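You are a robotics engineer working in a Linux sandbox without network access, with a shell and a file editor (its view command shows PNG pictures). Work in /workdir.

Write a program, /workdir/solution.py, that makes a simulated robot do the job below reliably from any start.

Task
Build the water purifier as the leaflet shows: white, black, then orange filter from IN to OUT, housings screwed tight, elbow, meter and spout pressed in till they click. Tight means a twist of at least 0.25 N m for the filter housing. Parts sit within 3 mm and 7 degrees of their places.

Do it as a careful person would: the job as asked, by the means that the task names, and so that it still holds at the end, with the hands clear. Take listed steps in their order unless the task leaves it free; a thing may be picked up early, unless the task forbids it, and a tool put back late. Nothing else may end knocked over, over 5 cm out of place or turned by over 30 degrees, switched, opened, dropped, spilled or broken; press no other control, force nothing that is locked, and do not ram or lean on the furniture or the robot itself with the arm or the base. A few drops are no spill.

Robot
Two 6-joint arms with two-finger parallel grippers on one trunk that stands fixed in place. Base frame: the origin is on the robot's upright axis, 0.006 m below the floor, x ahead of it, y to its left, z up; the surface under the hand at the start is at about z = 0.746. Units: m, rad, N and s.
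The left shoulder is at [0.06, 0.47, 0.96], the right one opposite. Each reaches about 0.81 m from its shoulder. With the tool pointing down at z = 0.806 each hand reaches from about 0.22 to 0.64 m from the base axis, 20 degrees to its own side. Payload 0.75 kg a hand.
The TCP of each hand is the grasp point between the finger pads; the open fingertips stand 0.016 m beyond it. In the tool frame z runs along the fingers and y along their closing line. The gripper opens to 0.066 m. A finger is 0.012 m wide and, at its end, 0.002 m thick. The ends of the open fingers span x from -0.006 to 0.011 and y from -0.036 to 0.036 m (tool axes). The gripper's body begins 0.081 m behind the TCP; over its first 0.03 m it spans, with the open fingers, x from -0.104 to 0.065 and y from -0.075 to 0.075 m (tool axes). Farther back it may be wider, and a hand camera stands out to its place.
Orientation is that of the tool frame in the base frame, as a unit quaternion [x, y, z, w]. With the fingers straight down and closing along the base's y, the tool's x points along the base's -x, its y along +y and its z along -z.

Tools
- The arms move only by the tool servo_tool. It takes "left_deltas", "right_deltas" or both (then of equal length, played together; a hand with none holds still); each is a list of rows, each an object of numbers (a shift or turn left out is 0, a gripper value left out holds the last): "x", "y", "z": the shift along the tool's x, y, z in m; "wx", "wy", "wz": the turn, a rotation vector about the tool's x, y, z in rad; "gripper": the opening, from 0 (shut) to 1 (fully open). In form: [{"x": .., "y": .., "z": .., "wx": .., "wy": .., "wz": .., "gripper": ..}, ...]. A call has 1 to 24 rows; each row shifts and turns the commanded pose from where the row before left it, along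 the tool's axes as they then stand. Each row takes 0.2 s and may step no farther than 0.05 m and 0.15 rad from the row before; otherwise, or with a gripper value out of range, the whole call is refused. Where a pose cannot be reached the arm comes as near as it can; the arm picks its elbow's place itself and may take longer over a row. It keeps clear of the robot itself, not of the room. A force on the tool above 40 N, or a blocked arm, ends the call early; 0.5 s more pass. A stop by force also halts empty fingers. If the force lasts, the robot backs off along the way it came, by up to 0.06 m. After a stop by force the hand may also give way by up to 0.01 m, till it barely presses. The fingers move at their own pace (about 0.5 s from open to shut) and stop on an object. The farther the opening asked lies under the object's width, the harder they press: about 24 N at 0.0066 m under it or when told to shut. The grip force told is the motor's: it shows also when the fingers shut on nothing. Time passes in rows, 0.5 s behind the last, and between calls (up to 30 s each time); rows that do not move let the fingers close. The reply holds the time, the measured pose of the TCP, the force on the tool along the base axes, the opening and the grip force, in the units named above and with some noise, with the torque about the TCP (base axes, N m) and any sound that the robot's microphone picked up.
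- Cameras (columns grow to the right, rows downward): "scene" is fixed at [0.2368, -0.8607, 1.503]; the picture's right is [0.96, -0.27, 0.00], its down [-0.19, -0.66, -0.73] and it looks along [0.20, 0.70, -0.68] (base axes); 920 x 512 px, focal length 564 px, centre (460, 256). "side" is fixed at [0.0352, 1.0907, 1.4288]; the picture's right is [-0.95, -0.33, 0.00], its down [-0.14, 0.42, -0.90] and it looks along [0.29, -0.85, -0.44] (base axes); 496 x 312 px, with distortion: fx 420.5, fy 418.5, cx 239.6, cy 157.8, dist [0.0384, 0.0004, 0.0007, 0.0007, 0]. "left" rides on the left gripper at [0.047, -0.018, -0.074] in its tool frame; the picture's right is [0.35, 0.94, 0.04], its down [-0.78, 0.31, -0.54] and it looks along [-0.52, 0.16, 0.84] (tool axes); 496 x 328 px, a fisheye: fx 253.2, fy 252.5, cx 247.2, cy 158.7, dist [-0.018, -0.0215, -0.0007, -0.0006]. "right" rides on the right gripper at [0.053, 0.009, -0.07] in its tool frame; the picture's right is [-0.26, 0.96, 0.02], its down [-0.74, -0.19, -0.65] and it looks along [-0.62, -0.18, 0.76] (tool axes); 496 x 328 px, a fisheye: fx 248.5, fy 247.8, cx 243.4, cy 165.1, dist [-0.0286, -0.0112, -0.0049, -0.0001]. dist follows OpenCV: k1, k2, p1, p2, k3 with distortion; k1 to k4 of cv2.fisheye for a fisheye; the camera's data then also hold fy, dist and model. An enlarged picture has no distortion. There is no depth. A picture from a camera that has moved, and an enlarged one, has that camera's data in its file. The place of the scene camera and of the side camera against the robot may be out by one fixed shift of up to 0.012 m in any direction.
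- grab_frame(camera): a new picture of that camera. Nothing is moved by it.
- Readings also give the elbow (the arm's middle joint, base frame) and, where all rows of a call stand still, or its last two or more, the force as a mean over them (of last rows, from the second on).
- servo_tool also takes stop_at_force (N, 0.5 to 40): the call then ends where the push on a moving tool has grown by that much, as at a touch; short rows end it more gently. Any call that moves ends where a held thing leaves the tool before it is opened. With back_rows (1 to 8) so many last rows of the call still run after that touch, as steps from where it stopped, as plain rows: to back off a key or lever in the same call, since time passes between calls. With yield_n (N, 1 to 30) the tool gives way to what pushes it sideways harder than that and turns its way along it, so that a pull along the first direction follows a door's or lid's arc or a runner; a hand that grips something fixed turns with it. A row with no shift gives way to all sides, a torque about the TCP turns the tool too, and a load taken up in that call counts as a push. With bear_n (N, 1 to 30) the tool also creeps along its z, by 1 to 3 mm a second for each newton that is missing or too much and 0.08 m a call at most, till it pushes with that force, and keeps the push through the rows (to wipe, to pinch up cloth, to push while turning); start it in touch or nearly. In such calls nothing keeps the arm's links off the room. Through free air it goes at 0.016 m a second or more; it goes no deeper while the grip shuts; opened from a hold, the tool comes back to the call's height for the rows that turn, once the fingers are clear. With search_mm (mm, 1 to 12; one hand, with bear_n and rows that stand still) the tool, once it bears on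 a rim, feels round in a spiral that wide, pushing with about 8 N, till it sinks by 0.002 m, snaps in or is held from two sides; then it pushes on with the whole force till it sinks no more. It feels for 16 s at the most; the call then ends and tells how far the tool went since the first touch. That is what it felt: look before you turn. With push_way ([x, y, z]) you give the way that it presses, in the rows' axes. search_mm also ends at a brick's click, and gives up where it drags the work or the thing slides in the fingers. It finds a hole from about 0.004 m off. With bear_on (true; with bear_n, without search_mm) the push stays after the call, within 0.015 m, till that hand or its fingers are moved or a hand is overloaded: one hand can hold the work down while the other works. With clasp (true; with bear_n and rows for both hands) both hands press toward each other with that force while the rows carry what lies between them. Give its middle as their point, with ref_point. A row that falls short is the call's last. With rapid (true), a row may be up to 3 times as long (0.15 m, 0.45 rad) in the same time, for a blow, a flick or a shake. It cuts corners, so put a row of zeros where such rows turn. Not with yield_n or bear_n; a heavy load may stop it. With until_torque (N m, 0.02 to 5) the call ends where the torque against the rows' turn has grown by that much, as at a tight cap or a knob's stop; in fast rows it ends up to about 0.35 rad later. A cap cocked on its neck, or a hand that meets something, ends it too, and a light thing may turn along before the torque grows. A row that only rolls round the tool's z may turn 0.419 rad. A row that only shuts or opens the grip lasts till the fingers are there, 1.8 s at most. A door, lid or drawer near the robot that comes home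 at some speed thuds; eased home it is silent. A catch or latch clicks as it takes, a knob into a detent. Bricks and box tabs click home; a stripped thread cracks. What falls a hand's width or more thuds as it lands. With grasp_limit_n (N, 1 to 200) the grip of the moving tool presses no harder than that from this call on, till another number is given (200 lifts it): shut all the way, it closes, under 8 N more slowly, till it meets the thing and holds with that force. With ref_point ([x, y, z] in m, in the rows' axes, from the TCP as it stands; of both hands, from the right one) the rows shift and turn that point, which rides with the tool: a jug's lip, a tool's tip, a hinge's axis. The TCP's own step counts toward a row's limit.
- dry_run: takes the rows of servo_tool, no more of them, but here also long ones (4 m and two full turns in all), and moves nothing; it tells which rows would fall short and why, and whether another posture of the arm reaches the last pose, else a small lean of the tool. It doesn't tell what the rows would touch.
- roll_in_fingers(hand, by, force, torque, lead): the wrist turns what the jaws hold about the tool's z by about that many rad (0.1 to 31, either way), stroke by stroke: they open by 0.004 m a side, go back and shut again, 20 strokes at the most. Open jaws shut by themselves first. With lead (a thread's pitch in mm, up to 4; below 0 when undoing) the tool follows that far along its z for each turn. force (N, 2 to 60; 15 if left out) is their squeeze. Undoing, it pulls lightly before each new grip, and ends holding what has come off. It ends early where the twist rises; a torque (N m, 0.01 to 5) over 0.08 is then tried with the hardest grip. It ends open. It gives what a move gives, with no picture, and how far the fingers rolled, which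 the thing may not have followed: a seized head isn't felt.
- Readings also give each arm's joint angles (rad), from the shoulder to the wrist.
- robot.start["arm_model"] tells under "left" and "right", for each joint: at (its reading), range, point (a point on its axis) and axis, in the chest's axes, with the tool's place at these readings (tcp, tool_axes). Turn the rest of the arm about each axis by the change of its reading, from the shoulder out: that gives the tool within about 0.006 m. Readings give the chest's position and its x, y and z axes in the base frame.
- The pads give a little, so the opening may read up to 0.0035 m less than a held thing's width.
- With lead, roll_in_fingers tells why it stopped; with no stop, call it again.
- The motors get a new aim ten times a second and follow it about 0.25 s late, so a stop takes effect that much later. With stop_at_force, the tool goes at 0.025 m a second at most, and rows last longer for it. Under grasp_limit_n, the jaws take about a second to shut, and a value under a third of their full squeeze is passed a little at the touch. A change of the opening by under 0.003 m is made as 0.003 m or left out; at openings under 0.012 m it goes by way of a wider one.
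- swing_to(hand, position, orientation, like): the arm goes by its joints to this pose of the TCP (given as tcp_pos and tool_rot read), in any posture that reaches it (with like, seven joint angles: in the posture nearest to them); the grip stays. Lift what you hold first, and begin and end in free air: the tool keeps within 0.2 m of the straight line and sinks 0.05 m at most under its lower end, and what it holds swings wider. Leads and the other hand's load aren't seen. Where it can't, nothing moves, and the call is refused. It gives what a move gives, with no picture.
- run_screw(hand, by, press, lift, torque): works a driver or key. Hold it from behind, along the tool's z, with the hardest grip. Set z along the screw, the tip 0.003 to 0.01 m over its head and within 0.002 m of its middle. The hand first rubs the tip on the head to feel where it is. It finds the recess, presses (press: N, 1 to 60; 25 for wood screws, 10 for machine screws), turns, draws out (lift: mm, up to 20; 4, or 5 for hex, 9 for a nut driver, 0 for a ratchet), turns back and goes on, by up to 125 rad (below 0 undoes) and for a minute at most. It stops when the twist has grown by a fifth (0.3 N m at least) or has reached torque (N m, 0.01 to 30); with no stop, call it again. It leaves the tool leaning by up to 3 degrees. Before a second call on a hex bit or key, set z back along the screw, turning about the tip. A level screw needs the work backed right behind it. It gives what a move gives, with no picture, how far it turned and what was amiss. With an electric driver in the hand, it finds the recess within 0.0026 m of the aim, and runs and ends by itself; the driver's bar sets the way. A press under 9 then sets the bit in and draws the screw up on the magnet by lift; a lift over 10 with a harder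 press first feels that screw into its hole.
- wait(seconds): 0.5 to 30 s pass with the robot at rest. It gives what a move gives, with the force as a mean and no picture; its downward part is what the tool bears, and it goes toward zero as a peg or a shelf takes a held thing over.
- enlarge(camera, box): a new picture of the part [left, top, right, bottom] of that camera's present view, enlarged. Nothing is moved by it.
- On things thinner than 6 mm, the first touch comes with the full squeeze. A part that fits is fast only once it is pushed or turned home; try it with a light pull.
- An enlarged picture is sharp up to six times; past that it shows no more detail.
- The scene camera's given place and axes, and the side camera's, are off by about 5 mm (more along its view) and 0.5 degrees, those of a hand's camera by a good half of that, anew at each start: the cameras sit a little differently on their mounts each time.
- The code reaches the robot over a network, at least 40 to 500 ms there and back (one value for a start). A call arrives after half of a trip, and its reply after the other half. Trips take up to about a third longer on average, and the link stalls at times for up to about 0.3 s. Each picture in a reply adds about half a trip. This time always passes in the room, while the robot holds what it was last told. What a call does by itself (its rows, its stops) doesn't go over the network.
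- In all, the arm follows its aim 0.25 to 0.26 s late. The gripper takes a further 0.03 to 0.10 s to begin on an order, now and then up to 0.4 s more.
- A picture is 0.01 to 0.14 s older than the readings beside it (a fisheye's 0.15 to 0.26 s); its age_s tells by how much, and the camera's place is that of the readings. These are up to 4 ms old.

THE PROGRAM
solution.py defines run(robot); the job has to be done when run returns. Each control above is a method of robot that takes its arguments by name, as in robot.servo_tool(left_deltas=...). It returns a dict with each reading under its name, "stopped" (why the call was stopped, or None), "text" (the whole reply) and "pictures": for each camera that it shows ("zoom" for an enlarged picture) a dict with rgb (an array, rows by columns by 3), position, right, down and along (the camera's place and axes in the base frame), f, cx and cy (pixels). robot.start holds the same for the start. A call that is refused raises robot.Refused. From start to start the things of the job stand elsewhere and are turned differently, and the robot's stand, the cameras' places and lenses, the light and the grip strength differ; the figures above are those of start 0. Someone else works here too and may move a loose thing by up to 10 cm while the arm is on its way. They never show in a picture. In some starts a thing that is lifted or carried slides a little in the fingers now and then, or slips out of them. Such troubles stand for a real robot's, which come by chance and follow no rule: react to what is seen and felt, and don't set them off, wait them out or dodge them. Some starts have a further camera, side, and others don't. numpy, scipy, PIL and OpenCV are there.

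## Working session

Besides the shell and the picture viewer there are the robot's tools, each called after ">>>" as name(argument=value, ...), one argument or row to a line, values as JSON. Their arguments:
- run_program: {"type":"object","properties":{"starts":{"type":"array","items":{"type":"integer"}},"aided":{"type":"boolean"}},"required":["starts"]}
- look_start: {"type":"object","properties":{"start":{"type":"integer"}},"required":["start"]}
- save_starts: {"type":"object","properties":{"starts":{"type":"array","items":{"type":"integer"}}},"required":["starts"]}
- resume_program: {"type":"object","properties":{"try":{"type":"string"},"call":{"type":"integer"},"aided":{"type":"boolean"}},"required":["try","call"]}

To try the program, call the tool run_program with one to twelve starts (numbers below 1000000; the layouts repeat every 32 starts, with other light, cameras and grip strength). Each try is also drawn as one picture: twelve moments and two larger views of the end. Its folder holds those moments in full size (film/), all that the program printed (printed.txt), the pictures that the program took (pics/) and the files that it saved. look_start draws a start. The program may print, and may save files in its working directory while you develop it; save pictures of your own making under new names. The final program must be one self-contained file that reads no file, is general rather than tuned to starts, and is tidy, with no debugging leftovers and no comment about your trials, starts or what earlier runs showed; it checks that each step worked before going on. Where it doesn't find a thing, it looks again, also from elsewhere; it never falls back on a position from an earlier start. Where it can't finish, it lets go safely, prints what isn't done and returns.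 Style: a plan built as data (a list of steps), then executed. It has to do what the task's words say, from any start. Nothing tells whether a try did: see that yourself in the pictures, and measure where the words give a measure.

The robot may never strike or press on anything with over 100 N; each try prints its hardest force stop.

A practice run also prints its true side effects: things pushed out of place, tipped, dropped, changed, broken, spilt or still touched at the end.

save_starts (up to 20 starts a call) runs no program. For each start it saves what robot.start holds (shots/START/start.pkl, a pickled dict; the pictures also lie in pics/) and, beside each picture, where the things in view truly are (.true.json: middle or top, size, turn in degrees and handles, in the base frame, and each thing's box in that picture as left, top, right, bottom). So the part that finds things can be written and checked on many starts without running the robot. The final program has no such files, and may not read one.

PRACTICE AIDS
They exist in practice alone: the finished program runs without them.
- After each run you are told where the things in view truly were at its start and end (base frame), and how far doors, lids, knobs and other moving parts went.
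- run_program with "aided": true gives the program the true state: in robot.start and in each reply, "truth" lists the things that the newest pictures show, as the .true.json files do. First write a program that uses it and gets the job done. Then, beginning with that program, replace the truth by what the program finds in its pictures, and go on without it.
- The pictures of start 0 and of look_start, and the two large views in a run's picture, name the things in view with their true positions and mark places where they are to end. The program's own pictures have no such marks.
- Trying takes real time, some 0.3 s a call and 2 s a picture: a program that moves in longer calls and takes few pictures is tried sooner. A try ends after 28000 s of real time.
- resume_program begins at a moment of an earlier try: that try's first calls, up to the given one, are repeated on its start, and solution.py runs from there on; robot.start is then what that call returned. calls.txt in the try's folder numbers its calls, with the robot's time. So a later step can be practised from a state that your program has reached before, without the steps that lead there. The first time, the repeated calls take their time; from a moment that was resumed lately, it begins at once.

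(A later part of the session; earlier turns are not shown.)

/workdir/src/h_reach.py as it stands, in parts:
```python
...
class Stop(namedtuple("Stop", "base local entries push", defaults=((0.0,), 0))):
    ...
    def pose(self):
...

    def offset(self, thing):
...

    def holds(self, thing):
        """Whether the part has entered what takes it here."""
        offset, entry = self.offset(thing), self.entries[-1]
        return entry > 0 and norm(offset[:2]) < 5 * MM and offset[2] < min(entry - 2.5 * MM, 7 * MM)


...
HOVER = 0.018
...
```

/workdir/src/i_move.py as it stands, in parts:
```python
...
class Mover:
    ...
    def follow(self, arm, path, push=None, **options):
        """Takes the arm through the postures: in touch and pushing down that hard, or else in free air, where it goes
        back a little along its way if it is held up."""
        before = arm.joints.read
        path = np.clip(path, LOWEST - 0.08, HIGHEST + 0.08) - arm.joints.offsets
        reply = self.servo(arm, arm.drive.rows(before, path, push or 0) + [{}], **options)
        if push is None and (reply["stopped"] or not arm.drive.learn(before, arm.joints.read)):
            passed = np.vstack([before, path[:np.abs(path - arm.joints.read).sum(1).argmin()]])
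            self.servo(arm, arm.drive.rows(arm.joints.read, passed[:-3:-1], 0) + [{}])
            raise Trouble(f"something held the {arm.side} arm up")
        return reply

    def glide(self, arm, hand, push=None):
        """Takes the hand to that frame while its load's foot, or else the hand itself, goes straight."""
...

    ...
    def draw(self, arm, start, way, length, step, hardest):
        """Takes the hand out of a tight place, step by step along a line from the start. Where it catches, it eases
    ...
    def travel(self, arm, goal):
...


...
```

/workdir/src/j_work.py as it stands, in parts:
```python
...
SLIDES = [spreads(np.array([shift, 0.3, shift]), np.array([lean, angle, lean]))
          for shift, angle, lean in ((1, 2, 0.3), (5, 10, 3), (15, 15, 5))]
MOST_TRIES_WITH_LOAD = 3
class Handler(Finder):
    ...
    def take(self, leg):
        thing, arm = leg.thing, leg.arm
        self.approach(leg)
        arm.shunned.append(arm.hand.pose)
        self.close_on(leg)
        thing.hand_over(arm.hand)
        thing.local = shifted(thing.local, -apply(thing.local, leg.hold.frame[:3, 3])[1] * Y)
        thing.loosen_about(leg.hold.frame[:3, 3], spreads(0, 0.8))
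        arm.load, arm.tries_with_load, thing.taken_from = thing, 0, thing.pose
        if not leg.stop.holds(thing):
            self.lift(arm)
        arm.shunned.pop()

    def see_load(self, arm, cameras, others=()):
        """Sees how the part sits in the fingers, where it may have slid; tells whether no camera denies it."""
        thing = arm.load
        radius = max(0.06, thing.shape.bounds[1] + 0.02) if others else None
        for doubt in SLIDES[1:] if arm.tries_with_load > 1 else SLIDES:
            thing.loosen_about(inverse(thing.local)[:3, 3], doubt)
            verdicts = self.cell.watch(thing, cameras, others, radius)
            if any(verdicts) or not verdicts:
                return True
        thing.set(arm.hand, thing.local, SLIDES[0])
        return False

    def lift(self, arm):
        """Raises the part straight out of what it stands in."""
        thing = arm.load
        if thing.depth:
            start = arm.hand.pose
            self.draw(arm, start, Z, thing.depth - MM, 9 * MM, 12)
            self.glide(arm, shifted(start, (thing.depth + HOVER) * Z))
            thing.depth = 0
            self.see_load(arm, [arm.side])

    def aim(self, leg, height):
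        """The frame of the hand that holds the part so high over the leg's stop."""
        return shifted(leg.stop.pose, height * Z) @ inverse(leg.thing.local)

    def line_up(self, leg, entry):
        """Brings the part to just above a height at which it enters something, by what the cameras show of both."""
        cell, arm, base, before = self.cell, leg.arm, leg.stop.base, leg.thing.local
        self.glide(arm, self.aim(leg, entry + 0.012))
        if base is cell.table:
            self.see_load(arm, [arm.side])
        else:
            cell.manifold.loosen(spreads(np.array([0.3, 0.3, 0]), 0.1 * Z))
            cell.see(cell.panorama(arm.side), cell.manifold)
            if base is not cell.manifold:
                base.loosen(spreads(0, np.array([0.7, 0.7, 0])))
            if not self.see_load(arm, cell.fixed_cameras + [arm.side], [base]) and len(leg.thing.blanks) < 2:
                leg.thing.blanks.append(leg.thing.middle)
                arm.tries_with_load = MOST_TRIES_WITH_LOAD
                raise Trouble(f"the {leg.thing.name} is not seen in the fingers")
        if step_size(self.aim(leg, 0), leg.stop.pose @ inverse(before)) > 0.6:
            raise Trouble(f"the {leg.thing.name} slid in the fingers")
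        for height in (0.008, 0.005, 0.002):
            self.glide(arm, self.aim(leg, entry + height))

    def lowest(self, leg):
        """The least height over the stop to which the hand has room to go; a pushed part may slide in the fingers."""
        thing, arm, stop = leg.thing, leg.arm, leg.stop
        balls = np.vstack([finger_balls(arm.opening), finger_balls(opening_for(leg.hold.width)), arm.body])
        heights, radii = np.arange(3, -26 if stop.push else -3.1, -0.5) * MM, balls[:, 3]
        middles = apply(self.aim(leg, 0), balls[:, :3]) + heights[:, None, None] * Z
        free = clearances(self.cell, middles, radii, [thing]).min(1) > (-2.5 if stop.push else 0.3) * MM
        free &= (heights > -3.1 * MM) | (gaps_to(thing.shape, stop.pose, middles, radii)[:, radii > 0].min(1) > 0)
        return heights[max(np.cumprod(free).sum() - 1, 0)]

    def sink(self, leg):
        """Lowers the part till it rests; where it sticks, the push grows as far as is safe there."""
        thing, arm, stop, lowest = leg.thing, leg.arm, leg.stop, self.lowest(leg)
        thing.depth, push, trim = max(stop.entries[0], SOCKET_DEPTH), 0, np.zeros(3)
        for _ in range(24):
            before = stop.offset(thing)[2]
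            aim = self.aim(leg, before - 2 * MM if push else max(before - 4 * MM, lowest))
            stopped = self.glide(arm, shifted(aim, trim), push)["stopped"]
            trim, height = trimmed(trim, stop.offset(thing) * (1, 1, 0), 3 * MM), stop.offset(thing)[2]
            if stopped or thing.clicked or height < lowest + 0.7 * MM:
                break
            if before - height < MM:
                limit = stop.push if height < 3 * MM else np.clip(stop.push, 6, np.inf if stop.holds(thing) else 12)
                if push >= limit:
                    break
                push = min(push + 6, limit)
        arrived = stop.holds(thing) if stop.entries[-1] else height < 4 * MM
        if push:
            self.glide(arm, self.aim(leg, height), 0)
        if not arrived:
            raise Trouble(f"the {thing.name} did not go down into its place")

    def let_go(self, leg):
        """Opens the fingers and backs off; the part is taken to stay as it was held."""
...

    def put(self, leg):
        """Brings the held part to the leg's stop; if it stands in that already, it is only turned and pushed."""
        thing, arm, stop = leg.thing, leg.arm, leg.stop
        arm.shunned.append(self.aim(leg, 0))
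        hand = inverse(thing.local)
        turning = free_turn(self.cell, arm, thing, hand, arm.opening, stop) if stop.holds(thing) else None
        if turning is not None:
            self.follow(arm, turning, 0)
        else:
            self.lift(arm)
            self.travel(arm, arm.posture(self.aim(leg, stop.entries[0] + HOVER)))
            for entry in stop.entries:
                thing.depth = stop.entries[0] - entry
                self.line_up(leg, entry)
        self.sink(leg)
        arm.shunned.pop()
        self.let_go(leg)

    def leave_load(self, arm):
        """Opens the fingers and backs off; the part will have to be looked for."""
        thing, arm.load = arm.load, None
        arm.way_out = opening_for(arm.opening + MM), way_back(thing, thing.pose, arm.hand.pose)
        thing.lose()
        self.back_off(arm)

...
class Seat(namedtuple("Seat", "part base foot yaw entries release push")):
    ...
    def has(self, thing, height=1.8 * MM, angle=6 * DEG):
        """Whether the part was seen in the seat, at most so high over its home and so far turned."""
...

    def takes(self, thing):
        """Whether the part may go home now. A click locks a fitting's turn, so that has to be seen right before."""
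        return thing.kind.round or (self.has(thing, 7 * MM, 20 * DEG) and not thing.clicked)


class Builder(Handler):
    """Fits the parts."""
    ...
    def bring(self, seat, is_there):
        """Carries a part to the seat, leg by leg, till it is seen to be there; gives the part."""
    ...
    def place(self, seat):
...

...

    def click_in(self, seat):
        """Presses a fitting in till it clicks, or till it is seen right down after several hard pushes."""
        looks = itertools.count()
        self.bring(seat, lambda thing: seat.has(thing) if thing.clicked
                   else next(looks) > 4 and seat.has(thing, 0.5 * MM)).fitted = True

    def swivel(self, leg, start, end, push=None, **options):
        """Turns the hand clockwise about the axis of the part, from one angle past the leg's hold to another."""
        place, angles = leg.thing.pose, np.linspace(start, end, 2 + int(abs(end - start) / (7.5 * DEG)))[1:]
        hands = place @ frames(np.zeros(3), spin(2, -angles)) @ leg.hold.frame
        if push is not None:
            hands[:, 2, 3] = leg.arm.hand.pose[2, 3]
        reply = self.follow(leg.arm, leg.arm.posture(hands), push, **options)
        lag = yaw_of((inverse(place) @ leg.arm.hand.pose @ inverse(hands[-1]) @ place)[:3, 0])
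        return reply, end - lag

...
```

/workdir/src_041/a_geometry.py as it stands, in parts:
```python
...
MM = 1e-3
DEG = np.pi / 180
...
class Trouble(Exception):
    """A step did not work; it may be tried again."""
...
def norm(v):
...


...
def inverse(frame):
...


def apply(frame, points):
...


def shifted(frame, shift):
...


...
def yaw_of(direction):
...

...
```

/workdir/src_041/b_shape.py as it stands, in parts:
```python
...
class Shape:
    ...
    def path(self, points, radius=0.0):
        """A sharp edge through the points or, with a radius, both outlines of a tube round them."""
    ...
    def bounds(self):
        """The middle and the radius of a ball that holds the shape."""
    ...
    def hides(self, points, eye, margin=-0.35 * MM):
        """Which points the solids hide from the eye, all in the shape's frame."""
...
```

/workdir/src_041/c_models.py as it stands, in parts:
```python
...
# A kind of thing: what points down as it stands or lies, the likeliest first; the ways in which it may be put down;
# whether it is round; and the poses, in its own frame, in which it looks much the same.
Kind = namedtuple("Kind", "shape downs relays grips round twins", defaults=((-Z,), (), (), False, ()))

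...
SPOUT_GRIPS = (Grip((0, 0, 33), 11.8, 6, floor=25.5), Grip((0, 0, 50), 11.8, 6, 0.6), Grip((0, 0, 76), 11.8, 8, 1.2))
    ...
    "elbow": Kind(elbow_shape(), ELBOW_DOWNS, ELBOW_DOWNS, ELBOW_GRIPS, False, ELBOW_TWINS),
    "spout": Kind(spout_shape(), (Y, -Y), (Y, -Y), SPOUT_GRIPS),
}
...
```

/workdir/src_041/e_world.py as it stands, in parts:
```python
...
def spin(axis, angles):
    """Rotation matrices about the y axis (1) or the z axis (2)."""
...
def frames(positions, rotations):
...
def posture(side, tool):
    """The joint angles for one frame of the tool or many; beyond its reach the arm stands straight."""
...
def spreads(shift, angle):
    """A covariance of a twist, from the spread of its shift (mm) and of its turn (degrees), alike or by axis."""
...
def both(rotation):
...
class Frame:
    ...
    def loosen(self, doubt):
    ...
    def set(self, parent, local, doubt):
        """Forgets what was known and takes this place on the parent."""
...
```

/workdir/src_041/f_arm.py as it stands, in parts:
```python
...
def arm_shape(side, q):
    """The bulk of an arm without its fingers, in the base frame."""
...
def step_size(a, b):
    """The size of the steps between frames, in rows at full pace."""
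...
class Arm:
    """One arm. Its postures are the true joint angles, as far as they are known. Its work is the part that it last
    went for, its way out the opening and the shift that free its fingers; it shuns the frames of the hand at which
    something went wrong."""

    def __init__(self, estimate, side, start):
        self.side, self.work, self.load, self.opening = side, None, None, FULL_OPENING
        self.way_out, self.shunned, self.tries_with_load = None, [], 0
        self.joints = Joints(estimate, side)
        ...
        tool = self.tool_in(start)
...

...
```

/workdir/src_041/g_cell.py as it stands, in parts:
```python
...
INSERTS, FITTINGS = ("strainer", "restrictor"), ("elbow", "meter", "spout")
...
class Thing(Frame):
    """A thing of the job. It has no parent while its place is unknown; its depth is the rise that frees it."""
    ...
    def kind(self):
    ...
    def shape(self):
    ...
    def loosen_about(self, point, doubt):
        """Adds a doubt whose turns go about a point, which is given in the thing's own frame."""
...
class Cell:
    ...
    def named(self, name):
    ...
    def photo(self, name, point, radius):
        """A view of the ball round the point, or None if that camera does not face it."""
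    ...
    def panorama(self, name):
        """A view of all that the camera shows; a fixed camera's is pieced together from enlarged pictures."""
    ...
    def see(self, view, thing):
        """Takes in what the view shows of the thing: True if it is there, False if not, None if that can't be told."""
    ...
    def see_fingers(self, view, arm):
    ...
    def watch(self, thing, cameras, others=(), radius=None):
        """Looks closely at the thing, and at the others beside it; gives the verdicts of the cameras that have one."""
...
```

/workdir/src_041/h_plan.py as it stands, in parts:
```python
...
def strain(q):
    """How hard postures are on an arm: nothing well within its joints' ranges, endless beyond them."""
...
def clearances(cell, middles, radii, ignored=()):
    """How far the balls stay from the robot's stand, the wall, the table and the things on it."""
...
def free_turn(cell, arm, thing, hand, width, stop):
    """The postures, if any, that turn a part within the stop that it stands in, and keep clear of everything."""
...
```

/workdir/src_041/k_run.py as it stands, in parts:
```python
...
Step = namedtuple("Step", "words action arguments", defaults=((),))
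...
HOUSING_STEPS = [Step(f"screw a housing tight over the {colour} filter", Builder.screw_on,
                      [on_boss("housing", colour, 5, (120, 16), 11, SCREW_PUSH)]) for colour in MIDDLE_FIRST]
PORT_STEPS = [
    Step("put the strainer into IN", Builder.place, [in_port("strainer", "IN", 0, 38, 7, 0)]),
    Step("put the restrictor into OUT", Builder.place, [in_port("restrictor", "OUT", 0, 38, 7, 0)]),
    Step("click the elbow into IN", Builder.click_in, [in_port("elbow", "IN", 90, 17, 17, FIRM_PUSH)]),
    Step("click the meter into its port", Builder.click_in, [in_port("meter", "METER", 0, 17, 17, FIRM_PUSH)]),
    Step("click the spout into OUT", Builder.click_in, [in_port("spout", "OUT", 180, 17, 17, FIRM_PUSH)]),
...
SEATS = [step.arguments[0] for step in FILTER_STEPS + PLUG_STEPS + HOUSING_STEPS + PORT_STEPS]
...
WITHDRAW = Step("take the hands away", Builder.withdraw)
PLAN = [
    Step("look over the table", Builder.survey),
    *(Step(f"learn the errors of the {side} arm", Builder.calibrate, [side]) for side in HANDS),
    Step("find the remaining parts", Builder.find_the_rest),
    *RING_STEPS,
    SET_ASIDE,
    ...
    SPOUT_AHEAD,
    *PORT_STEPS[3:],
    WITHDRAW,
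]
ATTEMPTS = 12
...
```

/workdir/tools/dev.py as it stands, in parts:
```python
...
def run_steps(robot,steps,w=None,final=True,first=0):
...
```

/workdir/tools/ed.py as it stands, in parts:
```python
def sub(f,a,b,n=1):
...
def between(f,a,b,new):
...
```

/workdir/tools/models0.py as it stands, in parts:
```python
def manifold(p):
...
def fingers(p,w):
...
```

```bash
cd /workdir && python - <<'E'
import sys; sys.path.insert(0,'tools')
from ed import *
# jarred flag
sub('src/f_arm.py','''went for, its way out the opening and the shift that free its fingers; it shuns the frames of the hand at which
    something went wrong."""''','''went for, its way out the opening and the shift that free its fingers; it shuns the frames of the hand at which
    something went wrong, and is jarred once its load has struck something or missed its place."""''')
sub('src/f_arm.py','self.way_out, self.shunned, self.tries_with_load = None, [], 0','self.way_out, self.shunned, self.tries_with_load, self.jarred = None, [], 0, False')
sub('src/i_move.py','''            passed = np.vstack([before,''','''            arm.jarred = True
            passed = np.vstack([before,''')
sub('src/j_work.py','arm.load, arm.tries_with_load, thing.taken_from = thing, 0, thing.pose','arm.load, arm.tries_with_load, arm.jarred, thing.taken_from = thing, 0, False, thing.pose')
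between('src/j_work.py','    def see_load(','    def aim(','''    def see_load(self, arm, cameras, others=()):
        """Sees how the part sits in the fingers, where it may have slid; tells whether the cameras bear that out.

        These views would mistake a thin part if it were given much leeway, so none of them may deny it."""
        thing = arm.load
        radius = max(0.06, thing.shape.bounds[1] + 0.02) if others else None
        for doubt in SLIDES[:1] if thing.kind.thin else SLIDES[arm.jarred:]:
            thing.loosen_about(inverse(thing.local)[:3, 3], doubt)
            verdicts = self.cell.watch(thing, cameras, others, radius)
            if all(verdicts) or (any(verdicts) and not thing.kind.thin):
                return True
        thing.set(arm.hand, thing.local, SLIDES[0])
        return False

    def show_load(self, arm):
        """Holds a thin part out to the scene camera, to see anew how it sits in the fingers."""
        cell, thing, verdicts = self.cell, arm.load, []
        thing.loosen_about(inverse(thing.local)[:3, 3], SLIDES[-1])
        for goal in showings(cell, arm, cell.cameras["scene"].pose[:3, 3]):
            self.travel(arm, goal)
            view = cell.photo("scene", thing.middle, 0.1)
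            cell.see_fingers(view, arm)
            verdicts.append(cell.see(view, thing))
        if not any(verdicts):
            thing.set(arm.hand, thing.local, SLIDES[0])
        arm.jarred = False

    def lift(self, arm):
        """Raises the part straight out of what it stands in."""
        thing = arm.load
        if thing.depth:
            start = arm.hand.pose
            self.draw(arm, start, Z, thing.depth - MM, 9 * MM, 12)
            self.glide(arm, shifted(start, (thing.depth + HOVER) * Z))
            thing.depth, thing.clicked = 0, False
            self.see_load(arm, [arm.side])

''')
sub('src/j_work.py','''                arm.tries_with_load = MOST_TRIES_WITH_LOAD
                raise Trouble(f"the {leg.thing.name} is not seen''','''                arm.jarred = True
                arm.tries_with_load += 0 if leg.thing.kind.thin else MOST_TRIES_WITH_LOAD - arm.tries_with_load
                raise Trouble(f"the {leg.thing.name} is not seen''')
sub('src/j_work.py','''        if not arrived:
''','''        if not arrived:
            arm.jarred = True
''')
sub('src/c_models.py','''# whether it is round; and the poses, in its own frame, in which it looks much the same.
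Kind = namedtuple("Kind", "shape downs relays grips round twins", defaults=((-Z,), (), (), False, ()))''','''# whether it is round; the poses, in its own frame, in which it looks much the same; and whether it is a thin tube.
Kind = namedtuple("Kind", "shape downs relays grips round twins thin", defaults=((-Z,), (), (), False, (), False))''')
sub('src/c_models.py','(Y, -Y), (Y, -Y), SPOUT_GRIPS)','(Y, -Y), (Y, -Y), SPOUT_GRIPS, thin=True)')
E
grep -n '"spout"' src/*.py; sed -n 1,60p src/b_shape.py | head -5; grep -n "def hides" -A22 src/b_shape.py
```

```text
src/c_models.py:219:    "spout": Kind(spout_shape(), (Y, -Y), (Y, -Y), SPOUT_GRIPS, thin=True),
src/g_cell.py:12:INSERTS, FITTINGS = ("strainer", "restrictor"), ("elbow", "meter", "spout")
src/g_cell.py:15:         "meter", "plug", "plug", "plug", "elbow", "restrictor", "strainer", "spout")
src/g_cell.py:345:        for kind in dict.fromkeys(("manifold", "leaflet") + PARTS[:-1] + ("holder", "spout")):
src/g_cell.py:354:            elif kind != "spout":
src/h_reach.py:32:RELAY_PORTS = {"elbow": ("IN",), "spout": ("OUT", "METER")}
src/h_reach.py:44:    if thing.name == "spout":
src/h_reach.py:101:    shares = np.linspace(0, 1, 12 if thing.name == "spout" else 4) ** 1.3
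src/h_reach.py:216:            self.costs[1, k] += rolling_cost(arm, place, hold) if self.thing.name == "spout" else 0
src/k_run.py:33:    Step("click the spout into OUT", Builder.click_in, [in_port("spout", "OUT", 180, 17, 17, FIRM_PUSH)]),

# ------------------------------------------------------------------------------------------------------ shapes

# log(red / green), log(blue / green), the leeway of each, and the range of log(brightness)
COLOURS = {
130:    def hides(self, points, eye, margin=-0.35 * MM):
131-        """Which points the solids hide from the eye, all in the shape's frame."""
132-        rays = eye - points
133-        hidden = np.zeros(len(points), bool)
134-        with np.errstate(divide="ignore", invalid="ignore"):
135-            if len(self.rods):
136-                starts, spans, radii = self.rods[:, :3], self.rods[:, 3:6] - self.rods[:, :3], self.rods[:, 6]
137-                axes, lengths = unit(spans), np.linalg.norm(spans, axis=1)
138-                height, climb = points @ axes.T - (starts * axes).sum(1), rays @ axes.T
139-                a = (rays ** 2).sum(1)[:, None] - climb ** 2 + 1e-14
140-                b = (points * rays).sum(1)[:, None] - rays @ starts.T - height * climb
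141-                c = ((points ** 2).sum(1)[:, None] - 2 * points @ starts.T + (starts ** 2).sum(1) - height ** 2
142-                     - (radii + margin) ** 2)
143-                root = np.sqrt(b * b - a * c)
144-                slack = max(margin, -0.05 * MM)
145-                foot, top = (-slack - height) / climb, (lengths + slack - height) / climb
146-                enter = np.maximum(np.maximum((-b - root) / a, np.minimum(foot, top)), 0)
147-                leave = np.minimum(np.minimum((-b + root) / a, np.maximum(foot, top)), 1)
148-                hidden |= (enter < leave).any(1)
149-            for _, planes in self.hulls:
150-                climb = rays @ planes[:, :3].T
151-                crossing = (margin - planes[:, 3] - points @ planes[:, :3].T) / climb
152-                enter = np.where(climb < 0, crossing, 0).max(1)
```

```bash
cd /workdir && python - <<'E'
import sys; sys.path.insert(0,'tools')
from ed import *
between('src/j_work.py','    def show_load(','    def lift(','''    def show_load(self, arm):
        """Holds a thin part out to the scene camera, to see anew how it sits in the fingers."""
        cell, thing, arm.jarred, verdicts = self.cell, arm.load, False, []
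        for goal in showings(cell, arm, cell.cameras["scene"]):
            self.travel(arm, goal)
            view = cell.photo("scene", thing.middle, 0.1)
            cell.see_fingers(view, arm)
            thing.loosen_about(inverse(thing.local)[:3, 3], SLIDES[0 if verdicts else -1])
            verdicts.append(cell.see(view, thing))
        if not any(verdicts):
            thing.set(arm.hand, thing.local, SLIDES[0])

''')
between('src/j_work.py','    def line_up(','    def lowest(','''    def line_up(self, leg, entry):
        """Brings the part to just above a height at which it enters something, by what the cameras show of both."""
        cell, thing, arm, base, before = self.cell, leg.thing, leg.arm, leg.stop.base, leg.thing.local
        self.glide(arm, self.aim(leg, entry + 0.012))
        if base is cell.table:
            self.see_load(arm, [arm.side])
        else:
            cell.manifold.loosen(spreads(np.array([0.3, 0.3, 0]), 0.1 * Z))
            cell.see(cell.panorama(arm.side), cell.manifold)
            if base is not cell.manifold:
                base.loosen(spreads(0, np.array([0.7, 0.7, 0])))
            if not self.see_load(arm, cell.fixed_cameras + [arm.side], [base]) and len(thing.blanks) < 2:
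                thing.blanks.append(thing.middle)
                arm.jarred = True
                if not thing.kind.thin:
                    arm.tries_with_load = MOST_TRIES_WITH_LOAD
                raise Trouble(f"the {thing.name} is not seen in the fingers")
        if step_size(self.aim(leg, 0), leg.stop.pose @ inverse(before)) > 0.6:
            raise Trouble(f"the {thing.name} slid in the fingers")
        for height in (0.008, 0.005, 0.002):
            self.glide(arm, self.aim(leg, entry + height))

''')
between('src/j_work.py','    def put(self','    def leave_load(','''    def put(self, leg):
        """Brings the held part to the leg's stop; if it stands in that already, it is only turned and pushed.

        A thin tube is then pushed down right where it stands, since it would roll under a load from the side."""
        thing, arm, stop = leg.thing, leg.arm, leg.stop
        arm.shunned.append(self.aim(leg, 0))
        hand, here = inverse(thing.local), stop.under(thing) if thing.kind.thin else stop
        turning = free_turn(self.cell, arm, thing, hand, arm.opening, here) if stop.holds(thing) else None
        if turning is not None:
            leg = leg._replace(stop=here)
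            self.follow(arm, turning, 0)
        else:
            self.lift(arm)
            if arm.jarred and thing.kind.thin:
                self.show_load(arm)
            self.travel(arm, arm.posture(self.aim(leg, stop.entries[0] + HOVER)))
            for entry in stop.entries:
                thing.depth = stop.entries[0] - entry
                self.line_up(leg, entry)
        self.sink(leg)
        arm.shunned.pop()
        self.let_go(leg)

''')
sub('src/h_reach.py','''    def holds(self, thing):
        """Whether the part has entered''','''    def under(self, thing):
        """This stop, moved aside to lie right under the part."""
        return self._replace(local=inverse(self.base.pose) @ shifted(self.pose, self.offset(thing) * (1, 1, 0)))

    def holds(self, thing):
        """Whether the part has entered''')
sub('src/j_work.py','return thing.kind.round or (self.has(thing, 7 * MM, 20 * DEG) and not thing.clicked)','return thing.kind.round or thing.clicked or self.has(thing, 7 * MM, 20 * DEG)')
open('src/h_plan.py','a').write('''

def showings(cell, arm, camera):
    """Two postures in which the arm shows its flat load to a fixed camera, aslant either way, before a bare ground."""
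    thing, random, back = arm.load, np.random.default_rng(1), inverse(camera.pose)
    places = frames(thing.pose[:3, 3] + random.uniform((-0.2, -0.25, 0), (0.1, 0.25, 0.15), (900, 3)),
                    spin(2, random.uniform(-np.pi, np.pi, 900)) @ thing.pose[:3, :3])
    q, places, screens = arm.posture(places @ inverse(thing.local)), back @ places, cell.screens(camera, thing)
    balls = arm.balls(q, arm.opening, apply(thing.local, thing.shape.skin))
    fine = ((strain(q) < 0.5) & (clearances(cell, *balls, [thing]).min(1) > 0.039)
            & (np.abs(places[:, :2, 3]) < (0.6, 0.3) * places[:, 2:3, 3]).all(1))
    q, places = q[fine][:100], places[fine][:100]

    def clutter(angles, place):
        beyond = 2 * apply(place, thing.shape.skin)
        return np.any([shape.hides(apply(inverse(at), beyond), inverse(at)[:3, 3])
                       for shape, at in screens + [(arm_shape(arm.side, angles), back)]], axis=0).mean()

    costs = np.array([3 * clutter(angles, place) + norm(place[:3, 3]) for angles, place in zip(q, places)])
    bearings = np.array([yaw_of(inverse(place)[:3, 3]) for place in places])
    return [q[np.argmin(costs + np.abs(np.sin(bearings - wanted * DEG)))] for wanted in (55, 125) if len(q)]
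''')
E
grep -n "def strain" -A5 src/h_plan.py | head -3; cat tools/build.sh; sed -n 1,30p tools/lib.py; ls tools exp
```

```text
4:def strain(q):
5-    """How hard postures are on an arm: nothing well within its joints' ranges, endless beyond them."""
6-    room = np.minimum(q - LOWEST, HIGHEST - q)
#!/bin/bash
# build.sh [experiment files]: solution.py = sources (+ dev wrapper + experiment)
cd /workdir
if [ -z "$1" ]; then cat src/[a-z]_*.py > solution.py; else cat src/[a-z]_*.py tools/dev.py "$@" > solution.py; fi
python3 -c "compile(open('solution.py').read(),'solution.py','exec')" && wc -l solution.py
import os; os.environ['OMP_NUM_THREADS']='1'; os.environ['OPENBLAS_NUM_THREADS']='1'
import sys,pickle,time,glob,json
for _f in LIB if 'LIB' in globals() else sorted(glob.glob('/workdir/src/[a-z]_*.py')): exec(compile(open(_f).read(),_f,'exec'))
np.set_printoptions(precision=2,suppress=True,linewidth=200)
def load(run): return pickle.load(open(f'/workdir/runs/{run}/log.pkl','rb'))
def save(im,name='a'): cv2.imwrite(f'/workdir/v/{name}.png',np.ascontiguousarray(im[...,::-1]))
def tile(ims,cols):
    h=max(i.shape[0] for i in ims);w=max(i.shape[1] for i in ims); M=np.zeros((h*((len(ims)+cols-1)//cols),w*cols,3),np.uint8)
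    for k,i in enumerate(ims): M[k//cols*h:k//cols*h+i.shape[0],k%cols*w:k%cols*w+i.shape[1]]=i
    return M
def draw(v,items,size=300,text='',crop=True,rgb=None):
    # items: list of (shape,place,screens)
    ss=[v.sight(*it) for it in items]; px=np.vstack([s.pixels for s in ss]); src=v.image.clip(0,255).astype(np.uint8) if rgb is None else rgb
    if crop and len(px): lo,hi=px.min(0),px.max(0); c=(lo+hi)/2; r=(hi-lo).max()*.6+6; w=h=size
    else: c=v.size/2; r=v.size.max()/2; w=size; h=int(size*v.size[1]/v.size.max())
    k=size/(2*r); off=np.array([w,h])/2-k*c
    im=cv2.warpAffine(src,np.array([[k,0,off[0]],[0,k,off[1]]]),(w,h),flags=cv2.INTER_CUBIC)
    for x,y in np.round(px*k+off).astype(int):
        if 0<=x<w-1 and 0<=y<h: im[y,x]=(255,0,255); im[y,x+1]=(255,255,0)
    for i,t in enumerate(text.split('\n')): cv2.putText(im,t,(2,12+12*i),0,.4,(0,255,255),1)
    return im
exp:
base.py
e1.py
f1.py
full.py
probe.py
r.py
spout.py
survey.py
topple.py

tools:
armfit.py
ba.py
build.sh
calls.py
dev.py
ed.py
ends.sh
f.sh
fits.py
gauge.py
ghost.py
inhand.py
lib.py
log.sh
models0.py
models1.py
mont.py
near.py
off.py
plan_test_old.py
pm.sh
poses.py
recall.py
replay.py
roll.py
seq.py
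shut.py
snaps.py
unused.py
```

```bash
cd /workdir && python - <<'E'
import sys; sys.path.insert(0,'tools')
from ed import *
between('src/j_work.py','    def click_in(','    def swivel(','''    def click_in(self, seat):
        """Presses a fitting in till it clicks, or till it is seen right down after several hard pushes."""
        looks = itertools.count()
        self.bring(seat, lambda thing: seat.has(thing, 2.3 * MM, np.pi) if thing.clicked
                   else next(looks) > 4 and seat.has(thing, 0.5 * MM)).fitted = True

    def inspect(self, seat):
        """Tells of a fitting that was seen to sit askew; the click has locked it, so it is left as it is."""
        if not seat.has(self.cell.named(seat.part)[0], 3 * MM, 7 * DEG):
            raise Trouble(f"the {seat.part} has clicked in askew")

''')
sub('src/k_run.py','''    *PORT_STEPS[3:],
''','''    *PORT_STEPS[3:],
    *(Step(f"have the {seat.part} sit straight", Builder.inspect, [seat]) for seat in SEATS if seat.part in FITTINGS),
''')
sub('src/h_reach.py','if self.thing.name == "spout" else 0','if self.thing.kind.thin else 0')
E
cat > exp/spout.py <<'E'
ATTEMPTS=5
def run(robot):
    w=run_steps(robot,PLAN[:4],final=False); c=w.cell
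    c.named('restrictor')[0].fitted=True
    for s in HOUSING_STEPS:
        g=Thing(c.estimate,'housing'); g.set(c.manifold,s.arguments[0].home,spreads(0,0)); g.fitted=True; c.things.append(g)
    run_steps(robot,[PORT_STEPS[4],WITHDRAW],w,first=4)
E
tools/build.sh exp/spout.py; awk 'length>120' src/*.py; cat tools/off.py | head -20; ls runs/039_start118/state | head -40 | tr '\n' ' '
```

```text
2944 solution.py
import os; os.environ['OMP_NUM_THREADS']='1'; os.environ['OPENBLAS_NUM_THREADS']='1'
os.makedirs('/tmp/off',exist_ok=True); os.chdir('/tmp/off')
exec(open('/workdir/tools/lib.py').read()); exec(compile(open('/workdir/tools/dev.py').read(),'dev.py','exec'))
def pic(run,n,name='zoom'):
    p=glob.glob(f'/workdir/runs/{run}/pics/{n:03d}_{name}.png')[0]; d=json.load(open(p[:-4]+'.json')); d={k:np.array(v) if isinstance(v,list) else v for k,v in d.items()}; d['rgb']=cv2.imread(p)[...,::-1].copy(); return d
def state(run,tag): return undump(f'/workdir/runs/{run}/state/{tag}.pkl')
class Fake:
    Refused=Exception
    def __init__(s,run,n=0): s.run=run; s.files=sorted(glob.glob(f'/workdir/runs/{run}/pics/*_zoom.png')); s.i=n
    def enlarge(s,camera,box): s.i+=1; return {'pictures':{'zoom':pic(s.run,int(os.path.basename(s.files[s.i-1])[:3]))}}
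TN={'sealing ring':'ring','filter plug':'plug','inlet strainer':'strainer','flow restrictor':'restrictor','filter housing':'housing','inlet elbow':'elbow','pressure meter':'meter'}
def truth(n):
    out={}
    for f in glob.glob(f'/workdir/shots/{n}/pics/*.true.json'):
        d=json.load(open(f)); d=d if isinstance(d,list) else d['things']
        for t in d: out[(t['name'],tuple(t['centre']))]=(TN.get(t['name'],t['name']),np.array(t['centre']))
    return list(out.values())
def pic_at(run,call):
    calls=[l.split() for l in open(f'/workdir/runs/{run}/calls.txt')]; k=sum(c[3]=='enlarge' for c in calls[:call]); f=sorted(glob.glob(f'/workdir/runs/{run}/pics/*_zoom.png'),key=lambda p:int(os.path.basename(p).split('_')[0]))
    return pic(run,int(os.path.basename(f[k-1]).split('_')[0]))
s0.pkl s1.pkl s10.pkl s11.pkl s12.pkl s13.pkl s14.pkl s15.pkl s16.pkl s17.pkl s18.pkl s19.pkl s2.pkl s20.pkl s21.pkl s22.pkl s23.pkl s24.pkl s25.pkl s26.pkl s27.pkl s3.pkl s4.pkl s5.pkl s6.pkl s7.pkl s8.pkl s9.pkl 
```

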